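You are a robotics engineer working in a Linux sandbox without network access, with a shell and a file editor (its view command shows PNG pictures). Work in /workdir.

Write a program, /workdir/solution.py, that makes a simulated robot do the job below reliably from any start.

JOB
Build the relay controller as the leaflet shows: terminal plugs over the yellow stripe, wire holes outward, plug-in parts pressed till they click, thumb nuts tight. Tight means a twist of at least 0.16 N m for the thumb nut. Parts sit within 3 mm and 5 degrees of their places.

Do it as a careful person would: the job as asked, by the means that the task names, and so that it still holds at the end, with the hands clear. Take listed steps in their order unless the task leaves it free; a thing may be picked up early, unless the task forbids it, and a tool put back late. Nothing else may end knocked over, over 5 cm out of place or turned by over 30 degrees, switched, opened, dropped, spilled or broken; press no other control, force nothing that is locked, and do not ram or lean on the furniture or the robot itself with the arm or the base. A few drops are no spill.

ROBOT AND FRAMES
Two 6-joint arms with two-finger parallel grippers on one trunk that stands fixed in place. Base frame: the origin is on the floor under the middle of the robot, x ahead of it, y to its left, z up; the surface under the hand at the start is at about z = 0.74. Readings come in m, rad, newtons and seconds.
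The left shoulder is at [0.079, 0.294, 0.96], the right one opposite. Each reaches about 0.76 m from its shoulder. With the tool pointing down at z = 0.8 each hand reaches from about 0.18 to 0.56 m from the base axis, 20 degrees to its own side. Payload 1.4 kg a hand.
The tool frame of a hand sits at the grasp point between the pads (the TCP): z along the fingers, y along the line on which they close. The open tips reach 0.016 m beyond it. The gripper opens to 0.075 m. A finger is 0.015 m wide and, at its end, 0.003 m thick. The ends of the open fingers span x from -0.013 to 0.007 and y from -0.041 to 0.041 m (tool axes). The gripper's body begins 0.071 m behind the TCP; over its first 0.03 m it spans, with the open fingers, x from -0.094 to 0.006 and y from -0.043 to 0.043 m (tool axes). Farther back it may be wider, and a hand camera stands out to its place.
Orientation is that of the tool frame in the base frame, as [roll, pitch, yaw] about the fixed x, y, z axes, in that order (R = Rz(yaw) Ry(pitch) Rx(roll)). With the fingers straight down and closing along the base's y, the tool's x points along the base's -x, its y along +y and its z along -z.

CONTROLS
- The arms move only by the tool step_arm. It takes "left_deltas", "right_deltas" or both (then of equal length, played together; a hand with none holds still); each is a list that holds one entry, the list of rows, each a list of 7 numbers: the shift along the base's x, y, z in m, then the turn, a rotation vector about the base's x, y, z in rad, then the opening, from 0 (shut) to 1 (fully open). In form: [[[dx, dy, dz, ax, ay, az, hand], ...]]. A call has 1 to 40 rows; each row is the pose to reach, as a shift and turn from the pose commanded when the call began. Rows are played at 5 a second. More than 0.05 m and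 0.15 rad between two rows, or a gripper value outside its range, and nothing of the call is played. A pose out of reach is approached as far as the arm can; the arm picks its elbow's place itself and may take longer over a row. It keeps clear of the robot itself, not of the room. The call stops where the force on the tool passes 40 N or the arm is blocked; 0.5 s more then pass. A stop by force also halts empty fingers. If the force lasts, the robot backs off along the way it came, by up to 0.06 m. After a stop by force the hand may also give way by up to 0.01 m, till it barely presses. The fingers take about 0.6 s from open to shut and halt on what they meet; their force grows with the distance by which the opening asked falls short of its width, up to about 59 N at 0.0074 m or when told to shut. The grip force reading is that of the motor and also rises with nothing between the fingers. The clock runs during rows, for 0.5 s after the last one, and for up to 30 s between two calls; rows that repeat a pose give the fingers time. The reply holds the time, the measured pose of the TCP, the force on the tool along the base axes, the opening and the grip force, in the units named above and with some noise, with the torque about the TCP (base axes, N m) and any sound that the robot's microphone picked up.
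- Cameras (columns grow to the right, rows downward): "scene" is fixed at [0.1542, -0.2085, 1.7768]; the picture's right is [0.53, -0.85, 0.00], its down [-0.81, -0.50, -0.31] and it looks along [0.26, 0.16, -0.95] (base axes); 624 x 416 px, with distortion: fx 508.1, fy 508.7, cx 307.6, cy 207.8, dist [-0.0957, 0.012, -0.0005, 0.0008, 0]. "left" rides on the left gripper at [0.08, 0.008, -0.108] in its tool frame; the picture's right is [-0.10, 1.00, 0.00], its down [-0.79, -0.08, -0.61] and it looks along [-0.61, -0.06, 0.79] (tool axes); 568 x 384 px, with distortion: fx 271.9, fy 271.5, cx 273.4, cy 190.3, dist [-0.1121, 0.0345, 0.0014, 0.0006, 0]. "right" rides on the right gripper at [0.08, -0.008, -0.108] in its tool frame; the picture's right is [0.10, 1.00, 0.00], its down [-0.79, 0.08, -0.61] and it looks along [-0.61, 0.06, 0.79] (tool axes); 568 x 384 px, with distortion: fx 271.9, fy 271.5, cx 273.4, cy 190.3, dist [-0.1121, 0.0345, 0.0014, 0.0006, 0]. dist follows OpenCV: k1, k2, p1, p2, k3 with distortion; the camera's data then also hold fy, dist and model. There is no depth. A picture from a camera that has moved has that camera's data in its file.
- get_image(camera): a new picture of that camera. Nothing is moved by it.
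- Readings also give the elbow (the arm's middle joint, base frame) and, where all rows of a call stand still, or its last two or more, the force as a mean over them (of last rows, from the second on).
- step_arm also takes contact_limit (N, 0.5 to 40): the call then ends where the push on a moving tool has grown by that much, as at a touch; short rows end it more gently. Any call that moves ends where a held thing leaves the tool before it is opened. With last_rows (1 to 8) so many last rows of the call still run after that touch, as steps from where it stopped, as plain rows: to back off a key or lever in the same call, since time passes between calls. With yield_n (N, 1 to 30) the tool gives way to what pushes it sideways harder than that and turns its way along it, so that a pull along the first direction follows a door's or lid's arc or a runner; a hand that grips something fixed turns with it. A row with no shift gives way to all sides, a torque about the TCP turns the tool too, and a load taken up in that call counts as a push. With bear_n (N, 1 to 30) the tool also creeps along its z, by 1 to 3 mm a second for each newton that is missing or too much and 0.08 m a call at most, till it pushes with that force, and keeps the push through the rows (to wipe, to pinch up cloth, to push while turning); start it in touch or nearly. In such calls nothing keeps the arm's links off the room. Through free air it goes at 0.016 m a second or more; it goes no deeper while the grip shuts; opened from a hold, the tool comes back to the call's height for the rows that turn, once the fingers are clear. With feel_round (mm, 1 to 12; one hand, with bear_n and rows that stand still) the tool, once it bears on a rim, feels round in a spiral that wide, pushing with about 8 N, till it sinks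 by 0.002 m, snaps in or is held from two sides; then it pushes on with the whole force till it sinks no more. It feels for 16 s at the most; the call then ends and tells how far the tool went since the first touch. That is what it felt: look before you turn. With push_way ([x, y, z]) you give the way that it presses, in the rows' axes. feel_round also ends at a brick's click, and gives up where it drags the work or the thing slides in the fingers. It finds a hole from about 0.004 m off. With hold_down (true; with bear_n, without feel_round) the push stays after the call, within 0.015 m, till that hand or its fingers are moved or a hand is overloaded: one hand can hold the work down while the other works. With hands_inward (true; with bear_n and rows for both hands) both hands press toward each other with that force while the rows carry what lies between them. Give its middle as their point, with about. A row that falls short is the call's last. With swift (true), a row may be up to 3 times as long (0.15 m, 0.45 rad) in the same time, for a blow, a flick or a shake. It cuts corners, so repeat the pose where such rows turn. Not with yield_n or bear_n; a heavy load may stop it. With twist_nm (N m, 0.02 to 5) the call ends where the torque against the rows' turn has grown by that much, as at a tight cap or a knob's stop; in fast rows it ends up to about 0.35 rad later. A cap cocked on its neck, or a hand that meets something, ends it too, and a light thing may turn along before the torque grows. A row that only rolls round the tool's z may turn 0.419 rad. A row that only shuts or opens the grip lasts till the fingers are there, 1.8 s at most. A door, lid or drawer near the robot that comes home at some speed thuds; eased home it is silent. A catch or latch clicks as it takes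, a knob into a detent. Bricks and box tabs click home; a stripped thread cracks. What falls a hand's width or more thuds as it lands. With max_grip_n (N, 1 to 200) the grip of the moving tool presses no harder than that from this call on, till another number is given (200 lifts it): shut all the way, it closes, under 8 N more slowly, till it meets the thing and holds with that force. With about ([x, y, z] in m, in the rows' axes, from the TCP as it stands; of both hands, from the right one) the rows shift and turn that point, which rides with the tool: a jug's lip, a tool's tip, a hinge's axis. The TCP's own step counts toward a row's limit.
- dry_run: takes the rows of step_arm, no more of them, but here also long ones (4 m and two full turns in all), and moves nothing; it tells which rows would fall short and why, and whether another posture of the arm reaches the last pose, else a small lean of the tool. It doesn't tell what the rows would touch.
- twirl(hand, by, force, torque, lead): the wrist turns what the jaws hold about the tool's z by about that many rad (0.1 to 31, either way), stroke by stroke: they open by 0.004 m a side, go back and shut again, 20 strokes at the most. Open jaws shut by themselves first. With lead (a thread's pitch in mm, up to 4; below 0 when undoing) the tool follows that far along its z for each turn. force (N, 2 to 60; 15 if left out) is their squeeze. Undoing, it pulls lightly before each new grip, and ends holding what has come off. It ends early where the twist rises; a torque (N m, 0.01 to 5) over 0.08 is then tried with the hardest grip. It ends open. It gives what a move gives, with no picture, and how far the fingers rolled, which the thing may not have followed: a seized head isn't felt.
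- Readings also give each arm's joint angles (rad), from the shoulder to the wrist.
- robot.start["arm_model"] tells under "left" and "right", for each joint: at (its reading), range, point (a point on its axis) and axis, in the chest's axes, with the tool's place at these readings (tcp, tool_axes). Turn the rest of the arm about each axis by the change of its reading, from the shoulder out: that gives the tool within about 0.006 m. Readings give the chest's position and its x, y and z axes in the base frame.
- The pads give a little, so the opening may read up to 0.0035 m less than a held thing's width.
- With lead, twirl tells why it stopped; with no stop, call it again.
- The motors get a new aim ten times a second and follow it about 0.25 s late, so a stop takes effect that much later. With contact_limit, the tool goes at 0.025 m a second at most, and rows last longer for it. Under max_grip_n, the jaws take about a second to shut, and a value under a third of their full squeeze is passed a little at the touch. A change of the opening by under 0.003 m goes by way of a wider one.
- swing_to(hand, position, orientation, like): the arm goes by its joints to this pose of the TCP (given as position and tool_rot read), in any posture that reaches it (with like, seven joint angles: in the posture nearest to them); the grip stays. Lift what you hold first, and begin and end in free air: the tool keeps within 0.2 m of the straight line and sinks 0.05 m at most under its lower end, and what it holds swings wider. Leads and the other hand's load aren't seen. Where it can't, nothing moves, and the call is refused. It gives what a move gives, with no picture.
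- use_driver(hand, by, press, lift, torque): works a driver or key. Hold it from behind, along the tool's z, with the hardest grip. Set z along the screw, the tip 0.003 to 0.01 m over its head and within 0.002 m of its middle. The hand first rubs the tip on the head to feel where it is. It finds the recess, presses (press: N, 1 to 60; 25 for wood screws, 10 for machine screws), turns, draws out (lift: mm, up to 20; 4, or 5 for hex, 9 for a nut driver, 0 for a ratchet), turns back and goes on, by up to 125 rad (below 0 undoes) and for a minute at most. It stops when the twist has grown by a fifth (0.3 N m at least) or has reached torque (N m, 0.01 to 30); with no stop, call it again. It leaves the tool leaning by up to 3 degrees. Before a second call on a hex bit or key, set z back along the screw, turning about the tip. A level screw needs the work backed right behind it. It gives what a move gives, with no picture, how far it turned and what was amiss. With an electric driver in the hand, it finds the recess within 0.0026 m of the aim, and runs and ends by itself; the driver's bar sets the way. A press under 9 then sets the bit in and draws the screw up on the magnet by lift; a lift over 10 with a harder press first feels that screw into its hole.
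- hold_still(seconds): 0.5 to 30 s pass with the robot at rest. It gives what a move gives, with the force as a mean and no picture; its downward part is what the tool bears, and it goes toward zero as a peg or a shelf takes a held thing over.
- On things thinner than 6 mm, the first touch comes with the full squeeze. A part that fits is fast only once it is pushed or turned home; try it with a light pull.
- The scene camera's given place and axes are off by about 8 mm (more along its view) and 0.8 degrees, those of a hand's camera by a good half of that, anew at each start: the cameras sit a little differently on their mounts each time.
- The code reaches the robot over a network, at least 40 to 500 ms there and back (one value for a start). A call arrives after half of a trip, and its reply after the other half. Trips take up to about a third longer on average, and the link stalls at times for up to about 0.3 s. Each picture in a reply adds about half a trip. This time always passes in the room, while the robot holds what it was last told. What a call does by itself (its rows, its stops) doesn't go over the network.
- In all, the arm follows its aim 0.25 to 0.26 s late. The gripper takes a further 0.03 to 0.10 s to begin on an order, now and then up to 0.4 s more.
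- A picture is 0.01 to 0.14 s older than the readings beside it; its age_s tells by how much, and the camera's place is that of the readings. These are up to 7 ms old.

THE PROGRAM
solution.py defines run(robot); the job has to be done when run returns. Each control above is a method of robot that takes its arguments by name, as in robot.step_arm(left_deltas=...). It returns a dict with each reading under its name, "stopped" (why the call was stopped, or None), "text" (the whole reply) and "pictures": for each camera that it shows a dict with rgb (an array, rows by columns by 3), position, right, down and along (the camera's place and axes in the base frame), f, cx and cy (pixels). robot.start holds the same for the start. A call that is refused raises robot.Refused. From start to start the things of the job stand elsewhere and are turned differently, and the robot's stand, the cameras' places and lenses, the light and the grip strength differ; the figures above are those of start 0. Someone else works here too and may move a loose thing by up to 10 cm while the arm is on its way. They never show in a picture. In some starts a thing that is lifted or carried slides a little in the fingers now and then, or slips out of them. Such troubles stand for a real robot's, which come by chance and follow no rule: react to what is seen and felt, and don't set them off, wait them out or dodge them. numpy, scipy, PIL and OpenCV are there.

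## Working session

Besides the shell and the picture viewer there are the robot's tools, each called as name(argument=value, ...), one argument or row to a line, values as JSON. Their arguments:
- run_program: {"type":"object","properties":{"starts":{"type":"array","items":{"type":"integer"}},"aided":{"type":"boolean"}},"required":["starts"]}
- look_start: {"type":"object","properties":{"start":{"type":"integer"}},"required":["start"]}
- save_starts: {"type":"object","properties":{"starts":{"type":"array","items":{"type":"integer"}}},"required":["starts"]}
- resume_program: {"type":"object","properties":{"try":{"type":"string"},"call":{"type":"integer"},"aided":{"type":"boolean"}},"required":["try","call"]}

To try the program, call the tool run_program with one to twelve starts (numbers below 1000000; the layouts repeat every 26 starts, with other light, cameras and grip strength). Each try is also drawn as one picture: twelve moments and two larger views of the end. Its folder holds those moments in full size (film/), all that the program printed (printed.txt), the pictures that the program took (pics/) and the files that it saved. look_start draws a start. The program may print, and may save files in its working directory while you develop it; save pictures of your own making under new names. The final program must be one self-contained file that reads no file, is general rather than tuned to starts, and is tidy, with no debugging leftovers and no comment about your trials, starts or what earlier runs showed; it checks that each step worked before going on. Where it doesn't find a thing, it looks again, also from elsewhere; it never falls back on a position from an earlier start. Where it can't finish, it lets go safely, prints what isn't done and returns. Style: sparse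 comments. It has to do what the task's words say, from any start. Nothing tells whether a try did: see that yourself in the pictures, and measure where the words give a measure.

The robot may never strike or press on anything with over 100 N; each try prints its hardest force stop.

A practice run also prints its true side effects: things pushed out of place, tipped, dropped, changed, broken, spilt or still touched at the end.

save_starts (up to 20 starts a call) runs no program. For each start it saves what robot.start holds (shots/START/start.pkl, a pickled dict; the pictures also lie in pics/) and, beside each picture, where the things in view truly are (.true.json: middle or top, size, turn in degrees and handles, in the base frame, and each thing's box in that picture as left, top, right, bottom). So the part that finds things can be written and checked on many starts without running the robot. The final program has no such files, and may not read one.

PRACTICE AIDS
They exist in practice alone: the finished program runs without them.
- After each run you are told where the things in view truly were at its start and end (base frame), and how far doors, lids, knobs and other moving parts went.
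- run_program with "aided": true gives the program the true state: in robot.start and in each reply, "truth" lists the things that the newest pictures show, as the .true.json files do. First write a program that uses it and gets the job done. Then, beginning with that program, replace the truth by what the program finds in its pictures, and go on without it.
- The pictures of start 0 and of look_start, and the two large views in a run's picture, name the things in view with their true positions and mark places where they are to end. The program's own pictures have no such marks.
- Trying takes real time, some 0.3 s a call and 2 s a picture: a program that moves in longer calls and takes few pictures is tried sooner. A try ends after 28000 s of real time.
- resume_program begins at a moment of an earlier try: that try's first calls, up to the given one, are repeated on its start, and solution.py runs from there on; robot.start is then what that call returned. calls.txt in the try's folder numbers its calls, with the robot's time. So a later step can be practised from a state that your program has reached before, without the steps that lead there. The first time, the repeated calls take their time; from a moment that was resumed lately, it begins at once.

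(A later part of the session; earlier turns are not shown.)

```bash
cd /workdir && ls && ls runs | tail -30 && wc -l src/*.py && cat src/60_plan.py
```

```text
bak
dev
e21.py
e22.py
e23.py
ed.py
final.sh
mont.py
pics
runs
shots
show.py
sm.py
solution.py
src
start0
t1.py
t10.py
t11.py
t12.py
t13.py
t14.py
t2.py
t20.py
t21.py
t22.py
t23.py
t24.py
t25.py
t26.py
t27.py
t28.py
t29.py
t3.py
t30.py
t31.py
t32.py
t33.py
t34.py
t35.py
t36.py
t37.py
t38.py
t4.py
t40.py
t41.py
t42.py
t43.py
t44.py
t45.py
t46.py
t47.py
t48.py
t49.py
t5.py
t50.py
t51.py
t52.py
t53.py
t54.py
t55.py
t56.py
t57.py
t6.py
t7.py
t8.py
t9.py
unused.py
v
021_start194
021_start195
021_start197
021_start198
021_start199
021_start202
022_start1009
022_start1010
022_start1011
022_start1012
022_start1013
022_start1014
022_start1015
022_start1016
022_start1017
022_start1018
022_start1019
022_start1020
023_start1021
023_start1022
023_start1023
023_start1024
023_start1025
023_start1026
023_start1027
023_start1028
023_start1029
023_start1030
023_start1031
023_start1032
   164 src/10_kin.py
   433 src/20_vision.py
   220 src/30_models.py
   161 src/35_calib.py
   242 src/40_arm.py
   171 src/50_find.py
   197 src/55_bench.py
   209 src/60_plan.py
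   490 src/70_job.py
  2287 total


# ---------------------------------------------------------------- planning grips

TILTS = (np.arange(72) - 36) * 5 * DEG
CLOSINGS = np.array([turn(2, np.pi / 2), np.eye(4), turn(0, np.pi / 2)])
TO_PINCH = pose(p=PINCH)
REGRIP_COST = 4.0
RELEASE_GAP = 0.003
# Inexact grips for awkward parts, with what they cost: shifted, twisted or leaning.
FUDGES = [(TO_PINCH @ shift(x * MM, 0, 0) @ turn(2, twist * DEG) @ turn(0, lean * DEG) @ inv(TO_PINCH),
           abs(x) / 3 + (twist / 10) ** 2 + (lean / 10) ** 2)
          for x in (0, -3, 3) for twist in (0, -12, 12, -24, 24) for lean in (0, -10, 10, -20, 20) if not (x and lean)]


def holds_of(kind):
    """Every way to pinch a part: the tool's pose in the part's frame, and the axis along which it closes."""
    holds, axes = [], []
    for axis, flip in itertools.product(np.flatnonzero(kind.spans)[int(kind.round):], HALF_TURNS[:2]):
        holds.append(pose(p=kind.shape.centre if axis == 2 else kind.pinch) @ CLOSINGS[axis] @ flip @ turn(1, TILTS))
        axes += [axis] * len(TILTS)
    return np.concatenate(holds) @ inv(TO_PINCH), np.array(axes)


def downward(tools):
    return (abs(tools[..., 2, 1]) < 0.45) & (tools[..., 2, 2] < -0.55)


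def effort(arm, tools):
    """What it costs the arm to come down to these poses."""
    cost = np.full(tools.shape[:-2], np.inf)
    down = downward(tools)
    cost[down] = arm.strain(tools[down]) + 2.5 * np.arccos(-tools[down][:, 2, 2].clip(-1, 1)) ** 2
    return cost


def crowding(terrain, tools, width):
    """A cost for tool poses that come near other things; infinite where they touch."""
    fingers = gripper_probes(width)[:-len(BODY_PROBES)]
    cost = np.where(terrain.clearance(tools, fingers, 0.002) > 0.001, 0, np.inf)
    cost += 0.7 * (terrain.clearance(tools, fingers, 0.006) < 0.001)
    return cost + np.interp(terrain.clearance(tools, BODY_PROBES, 0.008), (0.004, 0.02), (1, 0), np.inf)


def cheapest(costs, extra):
    """The index and size of the least sum of a cost and an extra one that is slow to work out."""
    order = np.argsort(costs)[:np.isfinite(costs).sum()]
    best, least = None, np.inf
    for start in range(0, len(order), 150):
        some = order[start:start + 150]
        if costs[some[0]] >= least:
            break
        sums = costs[some] + extra(some)
        if sums.min() < least:
            best, least = some[sums.argmin()], sums.min()
    return best, least


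class Grip:
    """A way to take a part, and once it is taken, the tool's pose in the part's frame."""

    def __init__(self, arm, part, hold, axis, gap, cost):
        self.arm, self.part, self.hold, self.axis, self.gap, self.cost = arm, part, hold, axis, gap, cost
        self.span, self.tries = part.kind.spans[axis], 0

    @property
    def holding(self):
        return abs(self.arm.width - self.span) < 0.005 and "left the tool" not in str(self.arm.stopped)

    @property
    def wedged(self):
        """A nut that is cocked in the fingers keeps them wider apart."""
        return self.part.kind is NUT and self.arm.width > NUT.spans[0] - 0.0007

    @property
    def T(self):
        return self.arm.tool @ inv(self.hold)


class Plan:
    """The cheapest ways to get a kind of part to its goals, if need be by setting it down and taking it anew."""

    def __init__(self, bench, kind, goals):
        self.bench, self.kind = bench, kind
        self.spins = turn(2, np.arange(kind.spins) * 2 * np.pi / kind.spins)
        self.goals = (np.array(goals)[:, None] @ self.spins).reshape(-1, 4, 4)
        if kind.reversible:
            self.goals = np.concatenate([self.goals, about_centre(kind, self.goals, HALF_TURNS[2])])
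        self.holds, self.axes = holds_of(kind)
        terrain = bench.terrain()
        finish = np.array([[self.fitting(arm, hold, kind.spans[axis], terrain)[1]
                            for hold, axis in zip(self.holds, self.axes)] for arm in bench.arms])
        self.rests, taking, leaving = self.staging()
        self.held = finish
        for _ in range(4):
            self.resting = (taking + self.held[:, None]).min((0, 2)) + REGRIP_COST
            self.held = np.minimum(finish, (leaving + self.resting[:, None]).min(1, initial=np.inf))

    def fitting(self, arm, hold, span, terrain):
        """The best goal for a part that is held in this way, and its cost."""
        if not downward(hold) and not (self.kind.reversible and downward(HALF_TURNS[2] @ hold)):
            return None, np.inf
        if self.kind is NUT and hold[2, 2] > -np.cos(23 * DEG):
            return None, np.inf
        tools = self.goals @ hold
        k, cost = cheapest(effort(arm, tools) + effort(arm, raised(tools, STUD_TOP - self.goals[0, 2, 3])),
                           lambda some: crowding(terrain, tools[some], span + 2 * RELEASE_GAP))
        return (None, cost) if k is None else (self.goals[k], cost)

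    def spots(self):
        """Free places for setting a part down, spread over the mat."""
        if self.kind.large:
            return np.array([[-0.015, y, 0.008] for y in (0.245, -0.245)])
        grid = np.mgrid[-0.07:0.18:0.008, -0.36:0.36:0.008, :1].reshape(3, -1).T
        terrain = self.bench.terrain()
        grid = grid[(abs(terrain.height(grid, 0.026)) < 0.001) & (terrain.height(grid, 0.04) < 0.009)]
        wishes = [(0.11, y, 0) for y in (-0.12, 0, 0.12)] + [(-0.02, y, 0) for y in (-0.245, -0.15, 0.15, 0.245)]
        return grid[np.unique([norm(grid - wish).argmin() for wish in wishes])]

    def staging(self):
        """Poses in which a part can be set down, and the cost, by arm and hold, of taking or leaving it there."""
        kind, shape = self.kind, self.kind.shape
        stances = STANCES[[0] if kind.large else [0, 1, 2, 3] if kind.round else range(6)]
        turns = (YAWS[:, None] @ stances @ pose(p=-shape.centre)).reshape(-1, 4, 4)
        turns[:, 2, 3] -= (shape.corners @ turns[:, 2, :3].T + turns[:, 2, 3]).min(0)
        across, along = (np.einsum("rij,hj->irh", turns[:, :3, :3], self.holds[:, :3, k]) for k in (1, 2))
        yaw = np.rint(np.arctan2(-across[0], across[1]) / (15 * DEG)).astype(int) % 24
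        lean = np.arctan2(along[0] * across[1] - along[1] * across[0], -along[2])
        tilt = np.rint(lean / (5 * DEG) + 36).astype(int) % 72
        askew = np.where(abs(across[2]) < 0.1, 0, np.inf) + np.where(kind.round & (abs(turns[:, 2:3, 2]) < 0.5), 6, 0)
        terrain = self.bench.terrain(*self.bench.loose(kind)[:kind.large])
        rests, taking, leaving = [], [], []
        for spot in self.spots():
            tools = tool_pose(spot + 0.013 * EZ, np.arange(24)[:, None] * 15 * DEG, TILTS) @ inv(TO_PINCH)
            ease = np.array([effort(arm, tools) for arm in self.bench.arms])
            usable = np.isfinite(ease).any(0)
            ease[:, usable] += crowding(terrain, tools[usable], 0.036)
            tipped = np.min([np.roll(ease, k, -1) + 0.5 * k * k for k in self.tips()], 0)
            poses = pose(p=spot) @ turns
            free = terrain.clearance(poses, kind.paint.points, 0.006) > -0.001
            rests.append(poses[free])
            taking.append((ease[:, yaw, tilt] + askew)[:, free])
            leaving.append((tipped[:, yaw, tilt] + askew)[:, free])
        return np.concatenate(rests), np.concatenate(taking, 1), np.concatenate(leaving, 1)

    def tips(self):
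        """By how many steps of tilt a part may lean when it is let go, and still settle."""
        most = 0 if self.kind.large else 1 if self.kind is LONG_SPACER else 3
        return np.arange(-most, most + 1)

    def leaving(self, grip):
        """The best pose in which to let go of a held part for now, the pose that it settles in, and the cost."""
        terrain, tips = self.bench.terrain(), self.tips()
        tools = (self.rests[:, None] @ grip.hold @ TO_PINCH @ turn(1, tips * 5 * DEG) @ inv(TO_PINCH)).reshape(-1, 4, 4)
        costs = (self.resting[:, None] + 0.5 * tips ** 2).ravel() + effort(grip.arm, tools)
        width = grip.span + 2 * RELEASE_GAP

        def grounded(some):
            low = np.minimum(terrain.clearance(tools[some] @ inv(grip.hold), self.kind.paint.points, 0),
                             terrain.clearance(tools[some], gripper_probes(width)[:-len(BODY_PROBES)], 0.002) - 0.0015)
            out = tools[some].copy()
            out[..., 2, 3] -= low
            return out

        def extra(some):
            drop = terrain.clearance(grounded(some) @ inv(grip.hold), self.kind.paint.points, 0)
            return crowding(terrain, grounded(some), width) + (drop / 0.003) ** 2

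        k, cost = cheapest(costs, extra)
        return (None, None, cost) if k is None else (grounded(k) @ inv(grip.hold), self.rests[k // len(tips)], cost)

    def taking(self, part):
        """The best grip on a part as it lies."""
        grips = [self.best_grip(part, arm, held, FUDGES[:1]) for arm, held in zip(self.bench.arms, self.held)]
        if min(grip.cost for grip in grips) > 3 * REGRIP_COST:
            grips += [self.best_grip(part, arm, held, FUDGES[1:]) for arm, held in zip(self.bench.arms, self.held)]
        return min(grips, key=lambda grip: grip.cost)

    def best_grip(self, part, arm, held, fudges):
        kind, terrain = self.kind, self.bench.terrain(part)
        tools = (part.T @ (self.spins if kind.round else np.eye(4)[None]))[:, None] @ self.holds
        usable = downward(tools) & np.isfinite(held)
        index = np.tile(np.nonzero(usable)[1], len(fudges))
        costs = np.repeat([cost for _, cost in fudges], usable.sum()) + held[index]
        tools = np.concatenate([tools[usable] @ fudge for fudge, _ in fudges])
        costs += effort(arm, tools) + 5 * tools[:, 2, 1] ** 2
        top = apply(part.T, kind.paint.points)[:, 2].max()
        rolling = kind.round and abs(part.T[2, 2]) < 0.7
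        best = Grip(arm, part, None, 1, 0, np.inf)
        for axis, (gap, narrow) in itertools.product(np.unique(self.axes), ((0.011, 0), (0.007, 0.3), (0.003, 1.3))):
            width = kind.spans[axis] + 2 * gap
            fingers = np.vstack([gripper_probes(w)[:-len(BODY_PROBES)] for w in (width, kind.spans[axis])])
            highest = part.centre[2] - 0.001 if rolling and axis < 2 else top - 0.0035

            def clear(some):
                out = tools[some].copy()
                out[..., 2, 3] += np.maximum(0.002 - terrain.clearance(out, fingers, 0.002), 0)
                return out

            def extra(some):
                out = clear(some)
                depth = highest - (out[:, 2, :3] @ fingers.T + out[:, 2, 3:]).min(1)
                return crowding(terrain, out, width) + np.interp(depth, (0, 0.003), (2, 0), np.inf)

            hopeful = (self.axes[index] == axis) & (costs + narrow < best.cost)
            k, cost = cheapest(np.where(hopeful, costs + narrow, np.inf), extra)
            if cost < best.cost:
                best = Grip(arm, part, inv(part.T) @ clear(k), axis, gap, cost)
        return best
```

```bash
cd /workdir && cat src/70_job.py
```

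```text
# ---------------------------------------------------------------- handling parts

SQUEEZE = 45
HARDEST = 200
STEP = 5 * DEG
# A nut runs freely for this angle at least. The twist that is read includes the wrist's friction.
FREE_RUN = 1750 * DEG
TIGHT = 0.42
NUT_LIFT = 0.009
SINKING = spread((1e-5, 1e-5, 0.003), 1e-4)
SEATED = spread(0.001, 0.02)


def spot(bench, arm, part, resting=True):
    """Brings a part's pose up to date from where the hand is; False if it should show and doesn't.

    A resting part's height is known, so what is amiss there is put down to the hand. Any other can only sink."""
    kind, shot = part.kind, bench.look(arm)
    others = neighbours([bench.fixture, *bench.things(part)], part.centre)
    doubt = spread((0.002, 0.002, 0.001 if shot.sure else 0.003), (1e-4, 1e-4, 0.15)) if resting else SINKING
    T, rating = kind.track(shot, part.T, (6, 3, 2) if shot.sure else (12, 6, 3, 2), doubt, others)
    trace('track', shot.share, rating, mmdeg(offset_of(T, part.T)))
    if rating > 0.15:
        amiss = resting * (part.T[2, 3] - T[2, 3])
        part.T, arm.tool = raised(T, amiss), raised(arm.tool, amiss)
    return rating > 0.15 or shot.sees(apply(part.T, kind.paint.points), others).mean() < 0.4


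def pose_in_hand(grip, shot, T, grounded, caution):
    """A held part may have stayed, shifted along the ground, slid down or swung; gives its likeliest pose."""
    kind, across, pivot = grip.part.kind, shot.tool[:3, 1], shot.tool @ TO_PINCH
    ahead = unit(np.cross(across, EZ))
    up = np.cross(ahead, across)
    axes, turns = np.kron(np.eye(2), np.column_stack([ahead, across, up])), (0.2 if grip.wedged else 0.004, 0.03, 0.01)
    shifted, slid, free = (axes @ spread(np.array(d) * MM, turns) @ axes.T
                           for d in ((2, 1, 0.1), (0.1, 0.5, 2), (2, 1, 2)))
    usual = shifted if grounded else slid
    guesses = [(1, np.eye(4), usual),
               *((0.85 if grounded else 0.65, pose(p=a * MM * ahead), shifted) for a in (-9, -6, -3, 3, 6, 9)),
               *((0.55 if grounded else 0.85, pose(p=-a * MM * up), slid) for a in (3, 6, 9, 12)),
               *((0.5, pivot @ turn(1, a * DEG) @ inv(pivot), usual) for a in (-36, -24, -12, 12, 24, 36))]
    fits = [(odds, *kind.track(shot, move @ T, (5, 3, 2), doubt)) for odds, move, doubt in guesses]
    fits = [(min(odds, 0.6) if found[2, 3] > T[2, 3] + 0.002 else odds, found, rating) for odds, found, rating in fits]
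    odds, found, _ = max(fits, key=lambda fit: fit[0] ** caution * (fit[2] + 0.1))
    return found if odds > 0.8 else kind.track(shot, found, (3, 2), free)[0]


def sense(bench, grip, grounded=False, caution=2):
    """Looks how a held part sits in the fingers."""
    arm, kind, height = grip.arm, grip.part.kind, grip.T[2, 3]
    if not grip.holding:
        raise Mishap(f"the {kind.name} isn't in the fingers")
    shot = bench.look(arm, [(kind.shape, grip.T)])
    T = pose_in_hand(grip, shot, raised(grip.T, grounded * (height - grip.T[2, 3])), grounded, caution)
    trace('sense', shot.share, grounded, mmdeg(offset_of(inv(arm.tool) @ T, inv(grip.hold))), T)
    grip.hold = inv(T) @ arm.tool
    arm.load = apply(inv(grip.hold), np.vstack([kind.paint.points, kind.shape.corners]))


def straddle(bench, grip):
    """Brings the open fingers down round a part."""
    arm, part, kind = grip.arm, grip.part, grip.part.kind
    tool = part.T @ grip.hold
    depth = apply(part.T, kind.paint.points)[:, 2].max() - apply(tool, gripper_probes(grip.span))[:, 2].min()
    tried_before = any(norm(T[:3, 3] - tool[:3, 3]) < 0.02 for other in bench.arms for T in other.setbacks)
    bench.go(arm, arm.above(tool, depth + 0.018), grip.span + 2 * grip.gap)
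    if not spot(bench, arm, part) and not tried_before:
        raise Mishap(f"the {kind.name} isn't where it was")
    drift = np.zeros(3)
    for _ in range(3):
        tool = part.T @ grip.hold
        down = arm.lifted(arm.joints(pose(p=-drift) @ tool), depth + 0.01)[::-1]
        arm.follow(np.vstack([arm.q, down]), 0.15)
        miss = apply(arm.tool, PINCH) - apply(tool, PINCH)
        trace('down', miss @ tool[:3, :3] * 1e3)
        if miss[2] < 0.005 and norm(miss) < 0.007:
            break
        if arm.adrift:
            raise Mishap(f"the {arm.hand} arm can't get down to the {kind.name}")
        drift += np.clip(0.7 * miss * (1, 1, 0), -0.004, 0.004)
        arm.follow(arm.lifted(arm.q, 0.015), 0.3)
        spot(bench, arm, part)
    else:
        raise Mishap(f"the fingers don't get round the {kind.name}")
    spot(bench, arm, part)
    for _ in range(3):
        tool = part.T @ grip.hold
        miss = (apply(arm.tool, PINCH) - apply(tool, PINCH)) @ tool[:3, :3]
        trace('miss', miss * 1e3)
        if (abs(miss) < (0.002, 0.003, 0.002)).all():
            break
        arm.glide(tool, 0.04)


def pick(bench, grip):
    arm, part, kind = grip.arm, grip.part, grip.part.kind
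    straddle(bench, grip)
    arm.pinch(HARDEST if kind.large else SQUEEZE)
    if grip.wedged:
        trace('wedged', arm.width * 1e3)
        arm.grip(grip.span + 2 * RELEASE_GAP)
        arm.pinch(SQUEEZE)
    trace('gripped', arm.width * 1e3, grip.span * 1e3)
    seat = inv(arm.tool) @ part.T
    across = unit(EY - seat[:3, 2] * seat[1, 2]) if kind.round and grip.axis < 2 else seat[:3, grip.axis]
    pinch = apply(seat, kind.pinch if grip.axis < 2 else kind.shape.centre)
    squaring = pose(rotation(np.cross(across * np.sign(across[1]), EY)), pinch * (1, 0, 1)) @ pose(p=-pinch)
    grip.hold, bench.grip = inv(squaring @ seat), grip
    bench.parts.remove(part)
    arm.heard = ""
    sense(bench, grip, grounded=True)


def hand_back(bench, T):
    """Notes that the held part now rests in this pose."""
    grip, bench.grip = bench.grip, None
    grip.arm.load, grip.part.T = np.zeros((0, 3)), T
    bench.parts.append(grip.part)


def release(bench, grip, T):
    hand_back(bench, T)
    grip.arm.grip(grip.span + 2 * RELEASE_GAP)
    grip.arm.follow(grip.arm.lifted(grip.arm.q, 0.02), 0.2)


def set_down(bench, grip, T, rest):
    arm = grip.arm
    bench.go(arm, arm.above(T @ grip.hold, 0.022))
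    sense(bench, grip)
    arm.glide(raised(T, -0.003) @ grip.hold, 0.1)
    trace('set', mmdeg(offset_of(grip.T, T)))
    release(bench, grip, rest)


def put_by(bench, grip):
    """Lowers a held part onto whatever is under it."""
    drop = bench.terrain().clearance(grip.T, grip.part.kind.paint.points, 0)
    grip.arm.glide(raised(grip.arm.tool, -max(drop, 0)))
    release(bench, grip, grip.T)


def engaged(grip, entry):
    """Whether a held part is so near its mate that it may be caught on it."""
    return norm(grip.T[:2, 3] - entry[:2, 3]) < 0.007 and grip.T[2, 3] < entry[2, 3] + 0.004


def stays(grip, way, lift):
    """Tries with a light pull, up and then aside, whether a held part is caught on its stud."""
    arm = grip.arm
    before = arm.tool
    above = raised(before, lift)
    pulled = pose(p=0.011 * unit(way * (1, 1, 0))) @ above
    arm.follow(np.vstack([arm.q, arm.joints(np.array([above, pulled]))]), 0.1)
    caught = norm(arm.tool[:2, 3] - before[:2, 3]) < 0.007
    trace('stays', norm(arm.tool[:2, 3] - before[:2, 3]) / 0.011, (arm.tool[:3, 3] - before[:3, 3]) * 1e3, (pulled[:3, 3] - before[:3, 3]) * 1e3, arm.width * 1e3, arm.heard)
    if not grip.holding:
        raise Mishap(f"the {grip.part.kind.name} has slipped out")
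    if caught:
        arm.glide(before, 0.1)
    return caught


def dives(bench, grip, entry):
    """Lowers a held part onto its mate time after time, each time where it most likely fits; yields where it lands."""
    arm = grip.arm
    if engaged(grip, entry):
        yield grip.T[:3, 3] - entry[:3, 3]
    bench.go(arm, arm.above(entry @ grip.hold, 0.018))
    sense(bench, grip)
    spots = np.mgrid[-14:15, -14:15, :1][..., 0].transpose(1, 2, 0) * 0.5 * MM
    belief, drift = (1 + (norm(spots) / 0.002) ** 2) ** -2, np.zeros(3)
    for attempt in range(9):
        best = spots.reshape(-1, 3)[ndimage.gaussian_filter(belief, 2).argmax()]
        target = pose(p=best - drift) @ entry
        if attempt:
            arm.follow(arm.lifted(arm.q, max(entry[2, 3] - grip.T[2, 3], 0) + 0.008), 0.2)
            sense(bench, grip, caution=2 if attempt < 2 else 1)
        cocked = grip.wedged and abs(grip.hold[2, 1]) > 0.06
        if cocked or joint_margin(arm.calibration.joints(target @ grip.hold)) < -0.03:
            return
        if arm.adrift:
            arm.regain(bench.terrain())
        arm.settle(raised(target, 0.007) @ grip.hold)
        if not attempt:
            sense(bench, grip)
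        trace('over', mmdeg(offset_of(grip.T, target)))
        down = np.array([raised(target, z) @ grip.hold for z in (0.004, -0.009)])
        arm.follow(np.vstack([arm.q, arm.joints(down)]), 0.06)
        landed = grip.T[:3, 3] - entry[:3, 3]
        trace('dive', attempt, best[:2] * 1e3, drift[:2] * 1e3, landed * 1e3)
        if not grip.holding:
            raise Mishap(f"the {grip.part.kind.name} has slipped out")
        yield landed
        landed = landed * (1, 1, 0)
        belief *= 1 - 0.85 * np.exp(-(norm(spots - landed) / 0.0017) ** 4)
        drift += np.clip(landed - best, -0.004, 0.004) / min(attempt + 1.5, 3)


def lower(bench, grip, goal):
    """Slides a part down its studs; False if it jams or has gone down beside them."""
    arm, pushes, height = grip.arm, [12, 8, 5], grip.T[2, 3] - goal[2, 3]
    for z in np.linspace(height, -0.004, 2 + int(abs(height) / 0.02))[1:]:
        target = raised(goal, z)
        arm.glide(target @ grip.hold)
        trace('lowered', mmdeg(offset_of(grip.T, goal)))
        while pushes and grip.holding and grip.T[2, 3] > target[2, 3] + 0.006:
            arm.push(pushes.pop(), grip.T[:3, 3])
            arm.settle(target @ grip.hold)
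            trace('pushed', mmdeg(offset_of(grip.T, goal)))
        if grip.T[2, 3] > target[2, 3] + 0.01 or not grip.holding:
            break
    sense(bench, grip, caution=1)
    miss = grip.T[:3, 3] - goal[:3, 3]
    if grip.part.kind.large:
        return norm(miss[:2]) < 0.0045 and miss[2] < 0.004
    return norm(miss[:2]) < 0.006 and miss[2] < 0.012 and stays(grip, miss, 0.003)


def press(bench, grip, goal):
    """Presses a part into its socket, harder each time, till it clicks or is seen to be home."""
    for newtons in (10, 17, 24):
        pressed = grip.arm.push(newtons, grip.T[:3, 3])
        trace('press', newtons, mmdeg(offset_of(grip.T, goal)), grip.arm.heard)
        if grip.arm.clicked or not pressed:
            return grip.arm.clicked
        sense(bench, grip)
    return norm((grip.T[:3, 3] - goal[:3, 3]) * (1, 1, 2)) < 0.003


def stroke_of(arm, place, hold):
    """The longest run of a nut's poses, turning clockwise, that the arm can follow with this hold."""
    poses = pose(p=place) @ turn(2, -np.arange(0, 4 * np.pi, STEP))
    runs, count = ndimage.label(arm.strain(poses @ hold) < 1.7)
    return poses[runs == 1 + np.bincount(runs)[1:].argmax()] if count else poses[:0]


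def screw(bench, arm, tools, speed, newtons):
    """Turns the nut in the fingers along these poses, bit by bit once it may seat; True if it gets tight."""
    place = apply(tools[0], PINCH)
    stud = norm(STUDS - place[:2]).argmin()
    while len(tools):
        count = int(max((FREE_RUN - bench.turned[stud]) / STEP, np.interp(bench.twists[stud], (0.15, TIGHT), (9, 2))))
        aims = arm.paced(np.vstack([arm.q, arm.joints(tools[:count])]), speed)
        bench.turned[stud] += len(tools[:count]) * STEP
        tools = tools[count:]
        if not arm.play(aims + [arm.bearing(q, -newtons * EZ, place) for q in aims], swift=True):
            arm.setbacks.append(arm.tool)
            raise Mishap(f"the turn was cut short: {arm.stopped}")
        trace('screw', count * 5, int(bench.turned[stud] / DEG), arm.width * 1e3, arm.twist, (inverse(arm.hand, arm.aim) - arm.q)[5], arm.heard)
        bench.twists[stud] = max(bench.twists[stud], arm.twist)
        if arm.twist > TIGHT:
            arm.call("hold_still", seconds=0.5)
            if arm.twist > 0.85 * TIGHT:
                return True
    return False


def start_nut(bench, grip, entry, landed):
    """Gives a nut that has found its stud a first turn; True if the thread has caught."""
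    arm = grip.arm
    if landed[2] > -0.0007 and norm(landed[:2]) > 0.0013 and not stays(grip, entry[:3, 3], NUT_LIFT):
        return False
    tools = stroke_of(arm, np.r_[entry[:2, 3], grip.T[2, 3]], grip.hold) @ grip.hold
    if len(tools):
        screw(bench, arm, tools[norm(offset_of(tools, arm.tool)[:, 3:]).argmin():], 1.0, 3)
    return stays(grip, entry[:3, 3], NUT_LIFT)


def tighten(bench, arm, part):
    """Runs a started nut down, stroke by stroke."""
    tilts = np.array([0, 10, -10, 20, -20]) * DEG
    holds = tool_pose(0.0115 * EZ, 0, tilts) @ inv(TO_PINCH)
    hold = max(holds, key=lambda hold: len(stroke_of(arm, part.T[:3, 3], hold)) - 30 * abs(hold[2, 0]))
    length = len(stroke_of(arm, part.T[:3, 3], hold))
    for stroke in range(int(2 * FREE_RUN / (length * STEP)) if length > 5 else 0):
        tools = stroke_of(arm, part.T[:3, 3], hold) @ hold
        arm.grip(0.044)
        back = tools[norm(offset_of(tools, arm.tool)[:, 3:]).argmin()::-1]
        arm.follow(np.vstack([arm.q, arm.joints(raised(back, 0.001))]), 2.2, swift=True)
        if stroke % 2 == 0 and not spot(bench, arm, part, resting=False):
            break
        trace('back', length * 5, mmdeg(offset_of(arm.tool, tools[0])), part.T[2, 3] * 1e3)
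        arm.grip(0, max_grip_n=HARDEST)
        if arm.adrift or abs(arm.width - NUT.spans[0]) > 0.005:
            break
        if screw(bench, arm, raised(tools, arm.tool[2, 3] - tools[0, 2, 3]), 2.0, 1):
            arm.grip(0.044)
            if part.T[2, 3] < STACK_Z[NUT] + 0.004:
                return
    raise Mishap("the thumb nut doesn't run down")


def shows_in_place(bench, arm, part):
    others = neighbours([bench.fixture, *bench.things(part)], part.centre)

    def shows(shot):
        return part.kind.track(shot, part.T, (3, 2), SEATED, others)[1] > 0.3

    return shows(bench.look(arm)) or any(map(shows, bench.survey(part.centre[None], 2, (), part)))


def check_sockets(bench):
    """Looks whether all that was plugged in is still there. An empty socket shows some of its plug's edges."""
    def shows(part, shot):
        others = neighbours([bench.fixture, *bench.things(part)], part.centre)
        share = fit_pose([shot], part.kind.shape, part.T, (3, 2), SEATED, others)[1]
        trace('check', part.kind.name, share)
        return share > (0.4 if part.kind in (GREEN_PLUG, ORANGE_PLUG) else 0.12)

    shots = []
    for part in bench.parts:
        if part.fitted and part.kind.name in SOCKETS and not any(shows(part, shot) for shot in shots):
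            shots += bench.survey(part.centre[None], 2, shots, part)
            part.fitted = any(shows(part, shot) for shot in shots)


def fit(bench, grip, goal):
    """Brings a held part home; False if it is still in the fingers."""
    arm, part, kind = grip.arm, grip.part, grip.part.kind
    plugs_in, jams = kind.name in SOCKETS, 0
    entry = raised(goal, RIM_Z - SEAT_Z if plugs_in else STUD_TOP - goal[2, 3])
    if kind is NUT:
        entry = [*stroke_of(arm, entry[:3, 3], grip.hold), entry][0]
    for landed in dives(bench, grip, entry):
        if kind is NUT:
            if start_nut(bench, grip, entry, landed):
                hand_back(bench, pose(p=np.r_[goal[:2, 3], np.clip(grip.T[2, 3], goal[2, 3], STUD_TOP - 0.002)]))
                tighten(bench, arm, part)
                part.T, part.fitted = goal, True
                return True
        elif plugs_in and (arm.clicked or landed[2] < -0.003):
            if press(bench, grip, goal):
                release(bench, grip, goal)
                part.fitted = True
                return True
            jams += 1
            if jams == 3:
                break
        elif not plugs_in and landed[2] < -0.006 and lower(bench, grip, goal):
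            release(bench, grip, goal)
            part.fitted = not kind.large or shows_in_place(bench, arm, part)
            return True
    return False


# ---------------------------------------------------------------- the job

def open_goals(bench, kind):
    if kind.name in SOCKETS:
        goals = [shift(x * MM, y * MM, BOARD_Z + SEAT_Z) for x, y in SOCKETS[kind.name]]
    else:
        goals = [shift(x, y, STACK_Z[kind]) for x, y in ([(0, 0)] if kind.large else STUDS)]
    return [T for T in goals if all(norm(T[:2, 3] - part.T[:2, 3]) > 0.01 for part in bench.fitted(kind))]


def seek(bench, kind):
    """Looks for missing parts round the place where one was lost, and then over the whole table."""
    place, bench.lost, shots = bench.lost, None, []
    hints = [raised(goal, 0.003) for goal in open_goals(bench, kind)]
    if place is not None:
        near = TABLE_AREA[np.argsort(norm((TABLE_AREA - place)[:, :2]))[:45]]
        shots = bench.survey(near, 4)
        bench.search([kind], shots, near, hints, least=0.45)
    if bench.missing(kind):
        shots += bench.survey(TABLE_AREA, 16)
        bench.search([kind], shots, TABLE_AREA, hints)
    trace('sought', kind.name, place, len(shots), *[part.T for part in bench.loose(kind)])


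def fetch(bench, kind):
    plan = Plan(bench, kind, open_goals(bench, kind))
    part = min(bench.loose(kind), key=lambda part: plan.taking(part).cost)
    if not bench.inspect(part):
        return
    for goal in open_goals(bench, kind) if kind.reversible else ():
        if norm(part.T[:3, 3] - goal[:3, 3]) < 0.002:
            part.T = goal
            part.fitted = shows_in_place(bench, bench.busy, part)
    if part.fitted:
        return
    grip = plan.taking(part)
    if grip.hold is None:
        bench.forget(part)
        raise Mishap(f"the fingers can't get at the {kind.name}")
    tool = part.T @ grip.hold
    trace('====', kind.name, grip.arm.hand, grip.cost, grip.gap, part.T, tool)
    try:
        pick(bench, grip)
    except Mishap:
        grip.arm.setbacks.append(tool)
        bench.phantoms.append(part.T[:3, 3])
        raise


def deliver(bench, grip):
    kind = grip.part.kind
    plan = Plan(bench, kind, open_goals(bench, kind))
    goal, cost = plan.fitting(grip.arm, grip.hold, grip.span, bench.terrain())
    T, rest, detour = plan.leaving(grip)
    misses = norm(offset_of(plan.goals, grip.T) * (1, 1, 0, 0.02, 0.02, 0.02))
    if misses.min() < 0.007:
        goal, cost = plan.goals[misses.argmin()], 0
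    trace('goal', goal, cost, T, detour)
    if goal is not None and cost <= detour and grip.tries < 2:
        grip.tries += 1
        try:
            if fit(bench, grip, goal):
                return
        except Mishap:
            grip.arm.setbacks.append(goal @ grip.hold)
            raise
    grip.tries += 2
    if kind is NUT and misses.min() < 0.007 and stays(grip, goal[:3, 3], NUT_LIFT):
        release(bench, grip, grip.T)
    elif T is None or grip.tries > 6:
        put_by(bench, grip)
    else:
        set_down(bench, grip, T, rest)


def recover(bench):
    """Notes a part that has left the fingers, and frees empty fingers."""
    grip, arm = bench.grip, bench.busy
    if grip and not grip.holding:
        bench.grip, bench.lost, arm.load = None, grip.T[:3, 3], np.zeros((0, 3))
    if arm and not bench.grip and arm.opening == 0:
        arm.grip(arm.width + 0.012)


def advance(bench, kind):
    """Takes the next step with the parts of this kind."""
    try:
        recover(bench)
        if bench.grip:
            deliver(bench, bench.grip)
        elif bench.lost is not None or not bench.loose(kind):
            seek(bench, kind)
        else:
            fetch(bench, kind)
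    except (Mishap, ValueError) as mishap:
        bench.note(mishap)


def withdraw(bench):
    """Sets down what is still held and takes the hands clear."""
    for _ in range(6):
        try:
            recover(bench)
            if bench.grip:
                bench.grip.tries += 2
                deliver(bench, bench.grip)
            bench.park()
            return
        except Mishap as mishap:
            bench.note(mishap)
    print("Not done: taking the hands clear")


def build(bench):
    """Fits the parts kind by kind, and doesn't build on over one that is missing."""
    patience = {kind: 10 * kind.count + 30 for kind in ORDER}
    while True:
        kind = next((kind for kind in ORDER if open_goals(bench, kind)), None)
        if kind is None or not patience[kind]:
            return
        patience[kind] -= 1
        advance(bench, kind)
        if kind in (RELAY, MODULE, LONG_SPACER) and not open_goals(bench, kind):
            check_sockets(bench)


def run(robot):
    try:
        bench = Bench(robot)
    except Mishap as mishap:
        print(f"Not done: the whole job, as {mishap}")
        return
    try:
        bench.take_stock()
        trace('stock', len(bench.parts))
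        build(bench)
    except Exception as trouble:
        bench.note(trouble)
    trace('end', len(bench.survey(np.array([[0, 0, 0.05]]), 2)) if not bench.grip else 0)
    withdraw(bench)
    missing = ", ".join(f"{len(open_goals(bench, kind))} x {kind.name}" for kind in ORDER if open_goals(bench, kind))
    print(f"Not done: {missing} (last trouble: {bench.trouble})" if missing else "The controller is built.")
```

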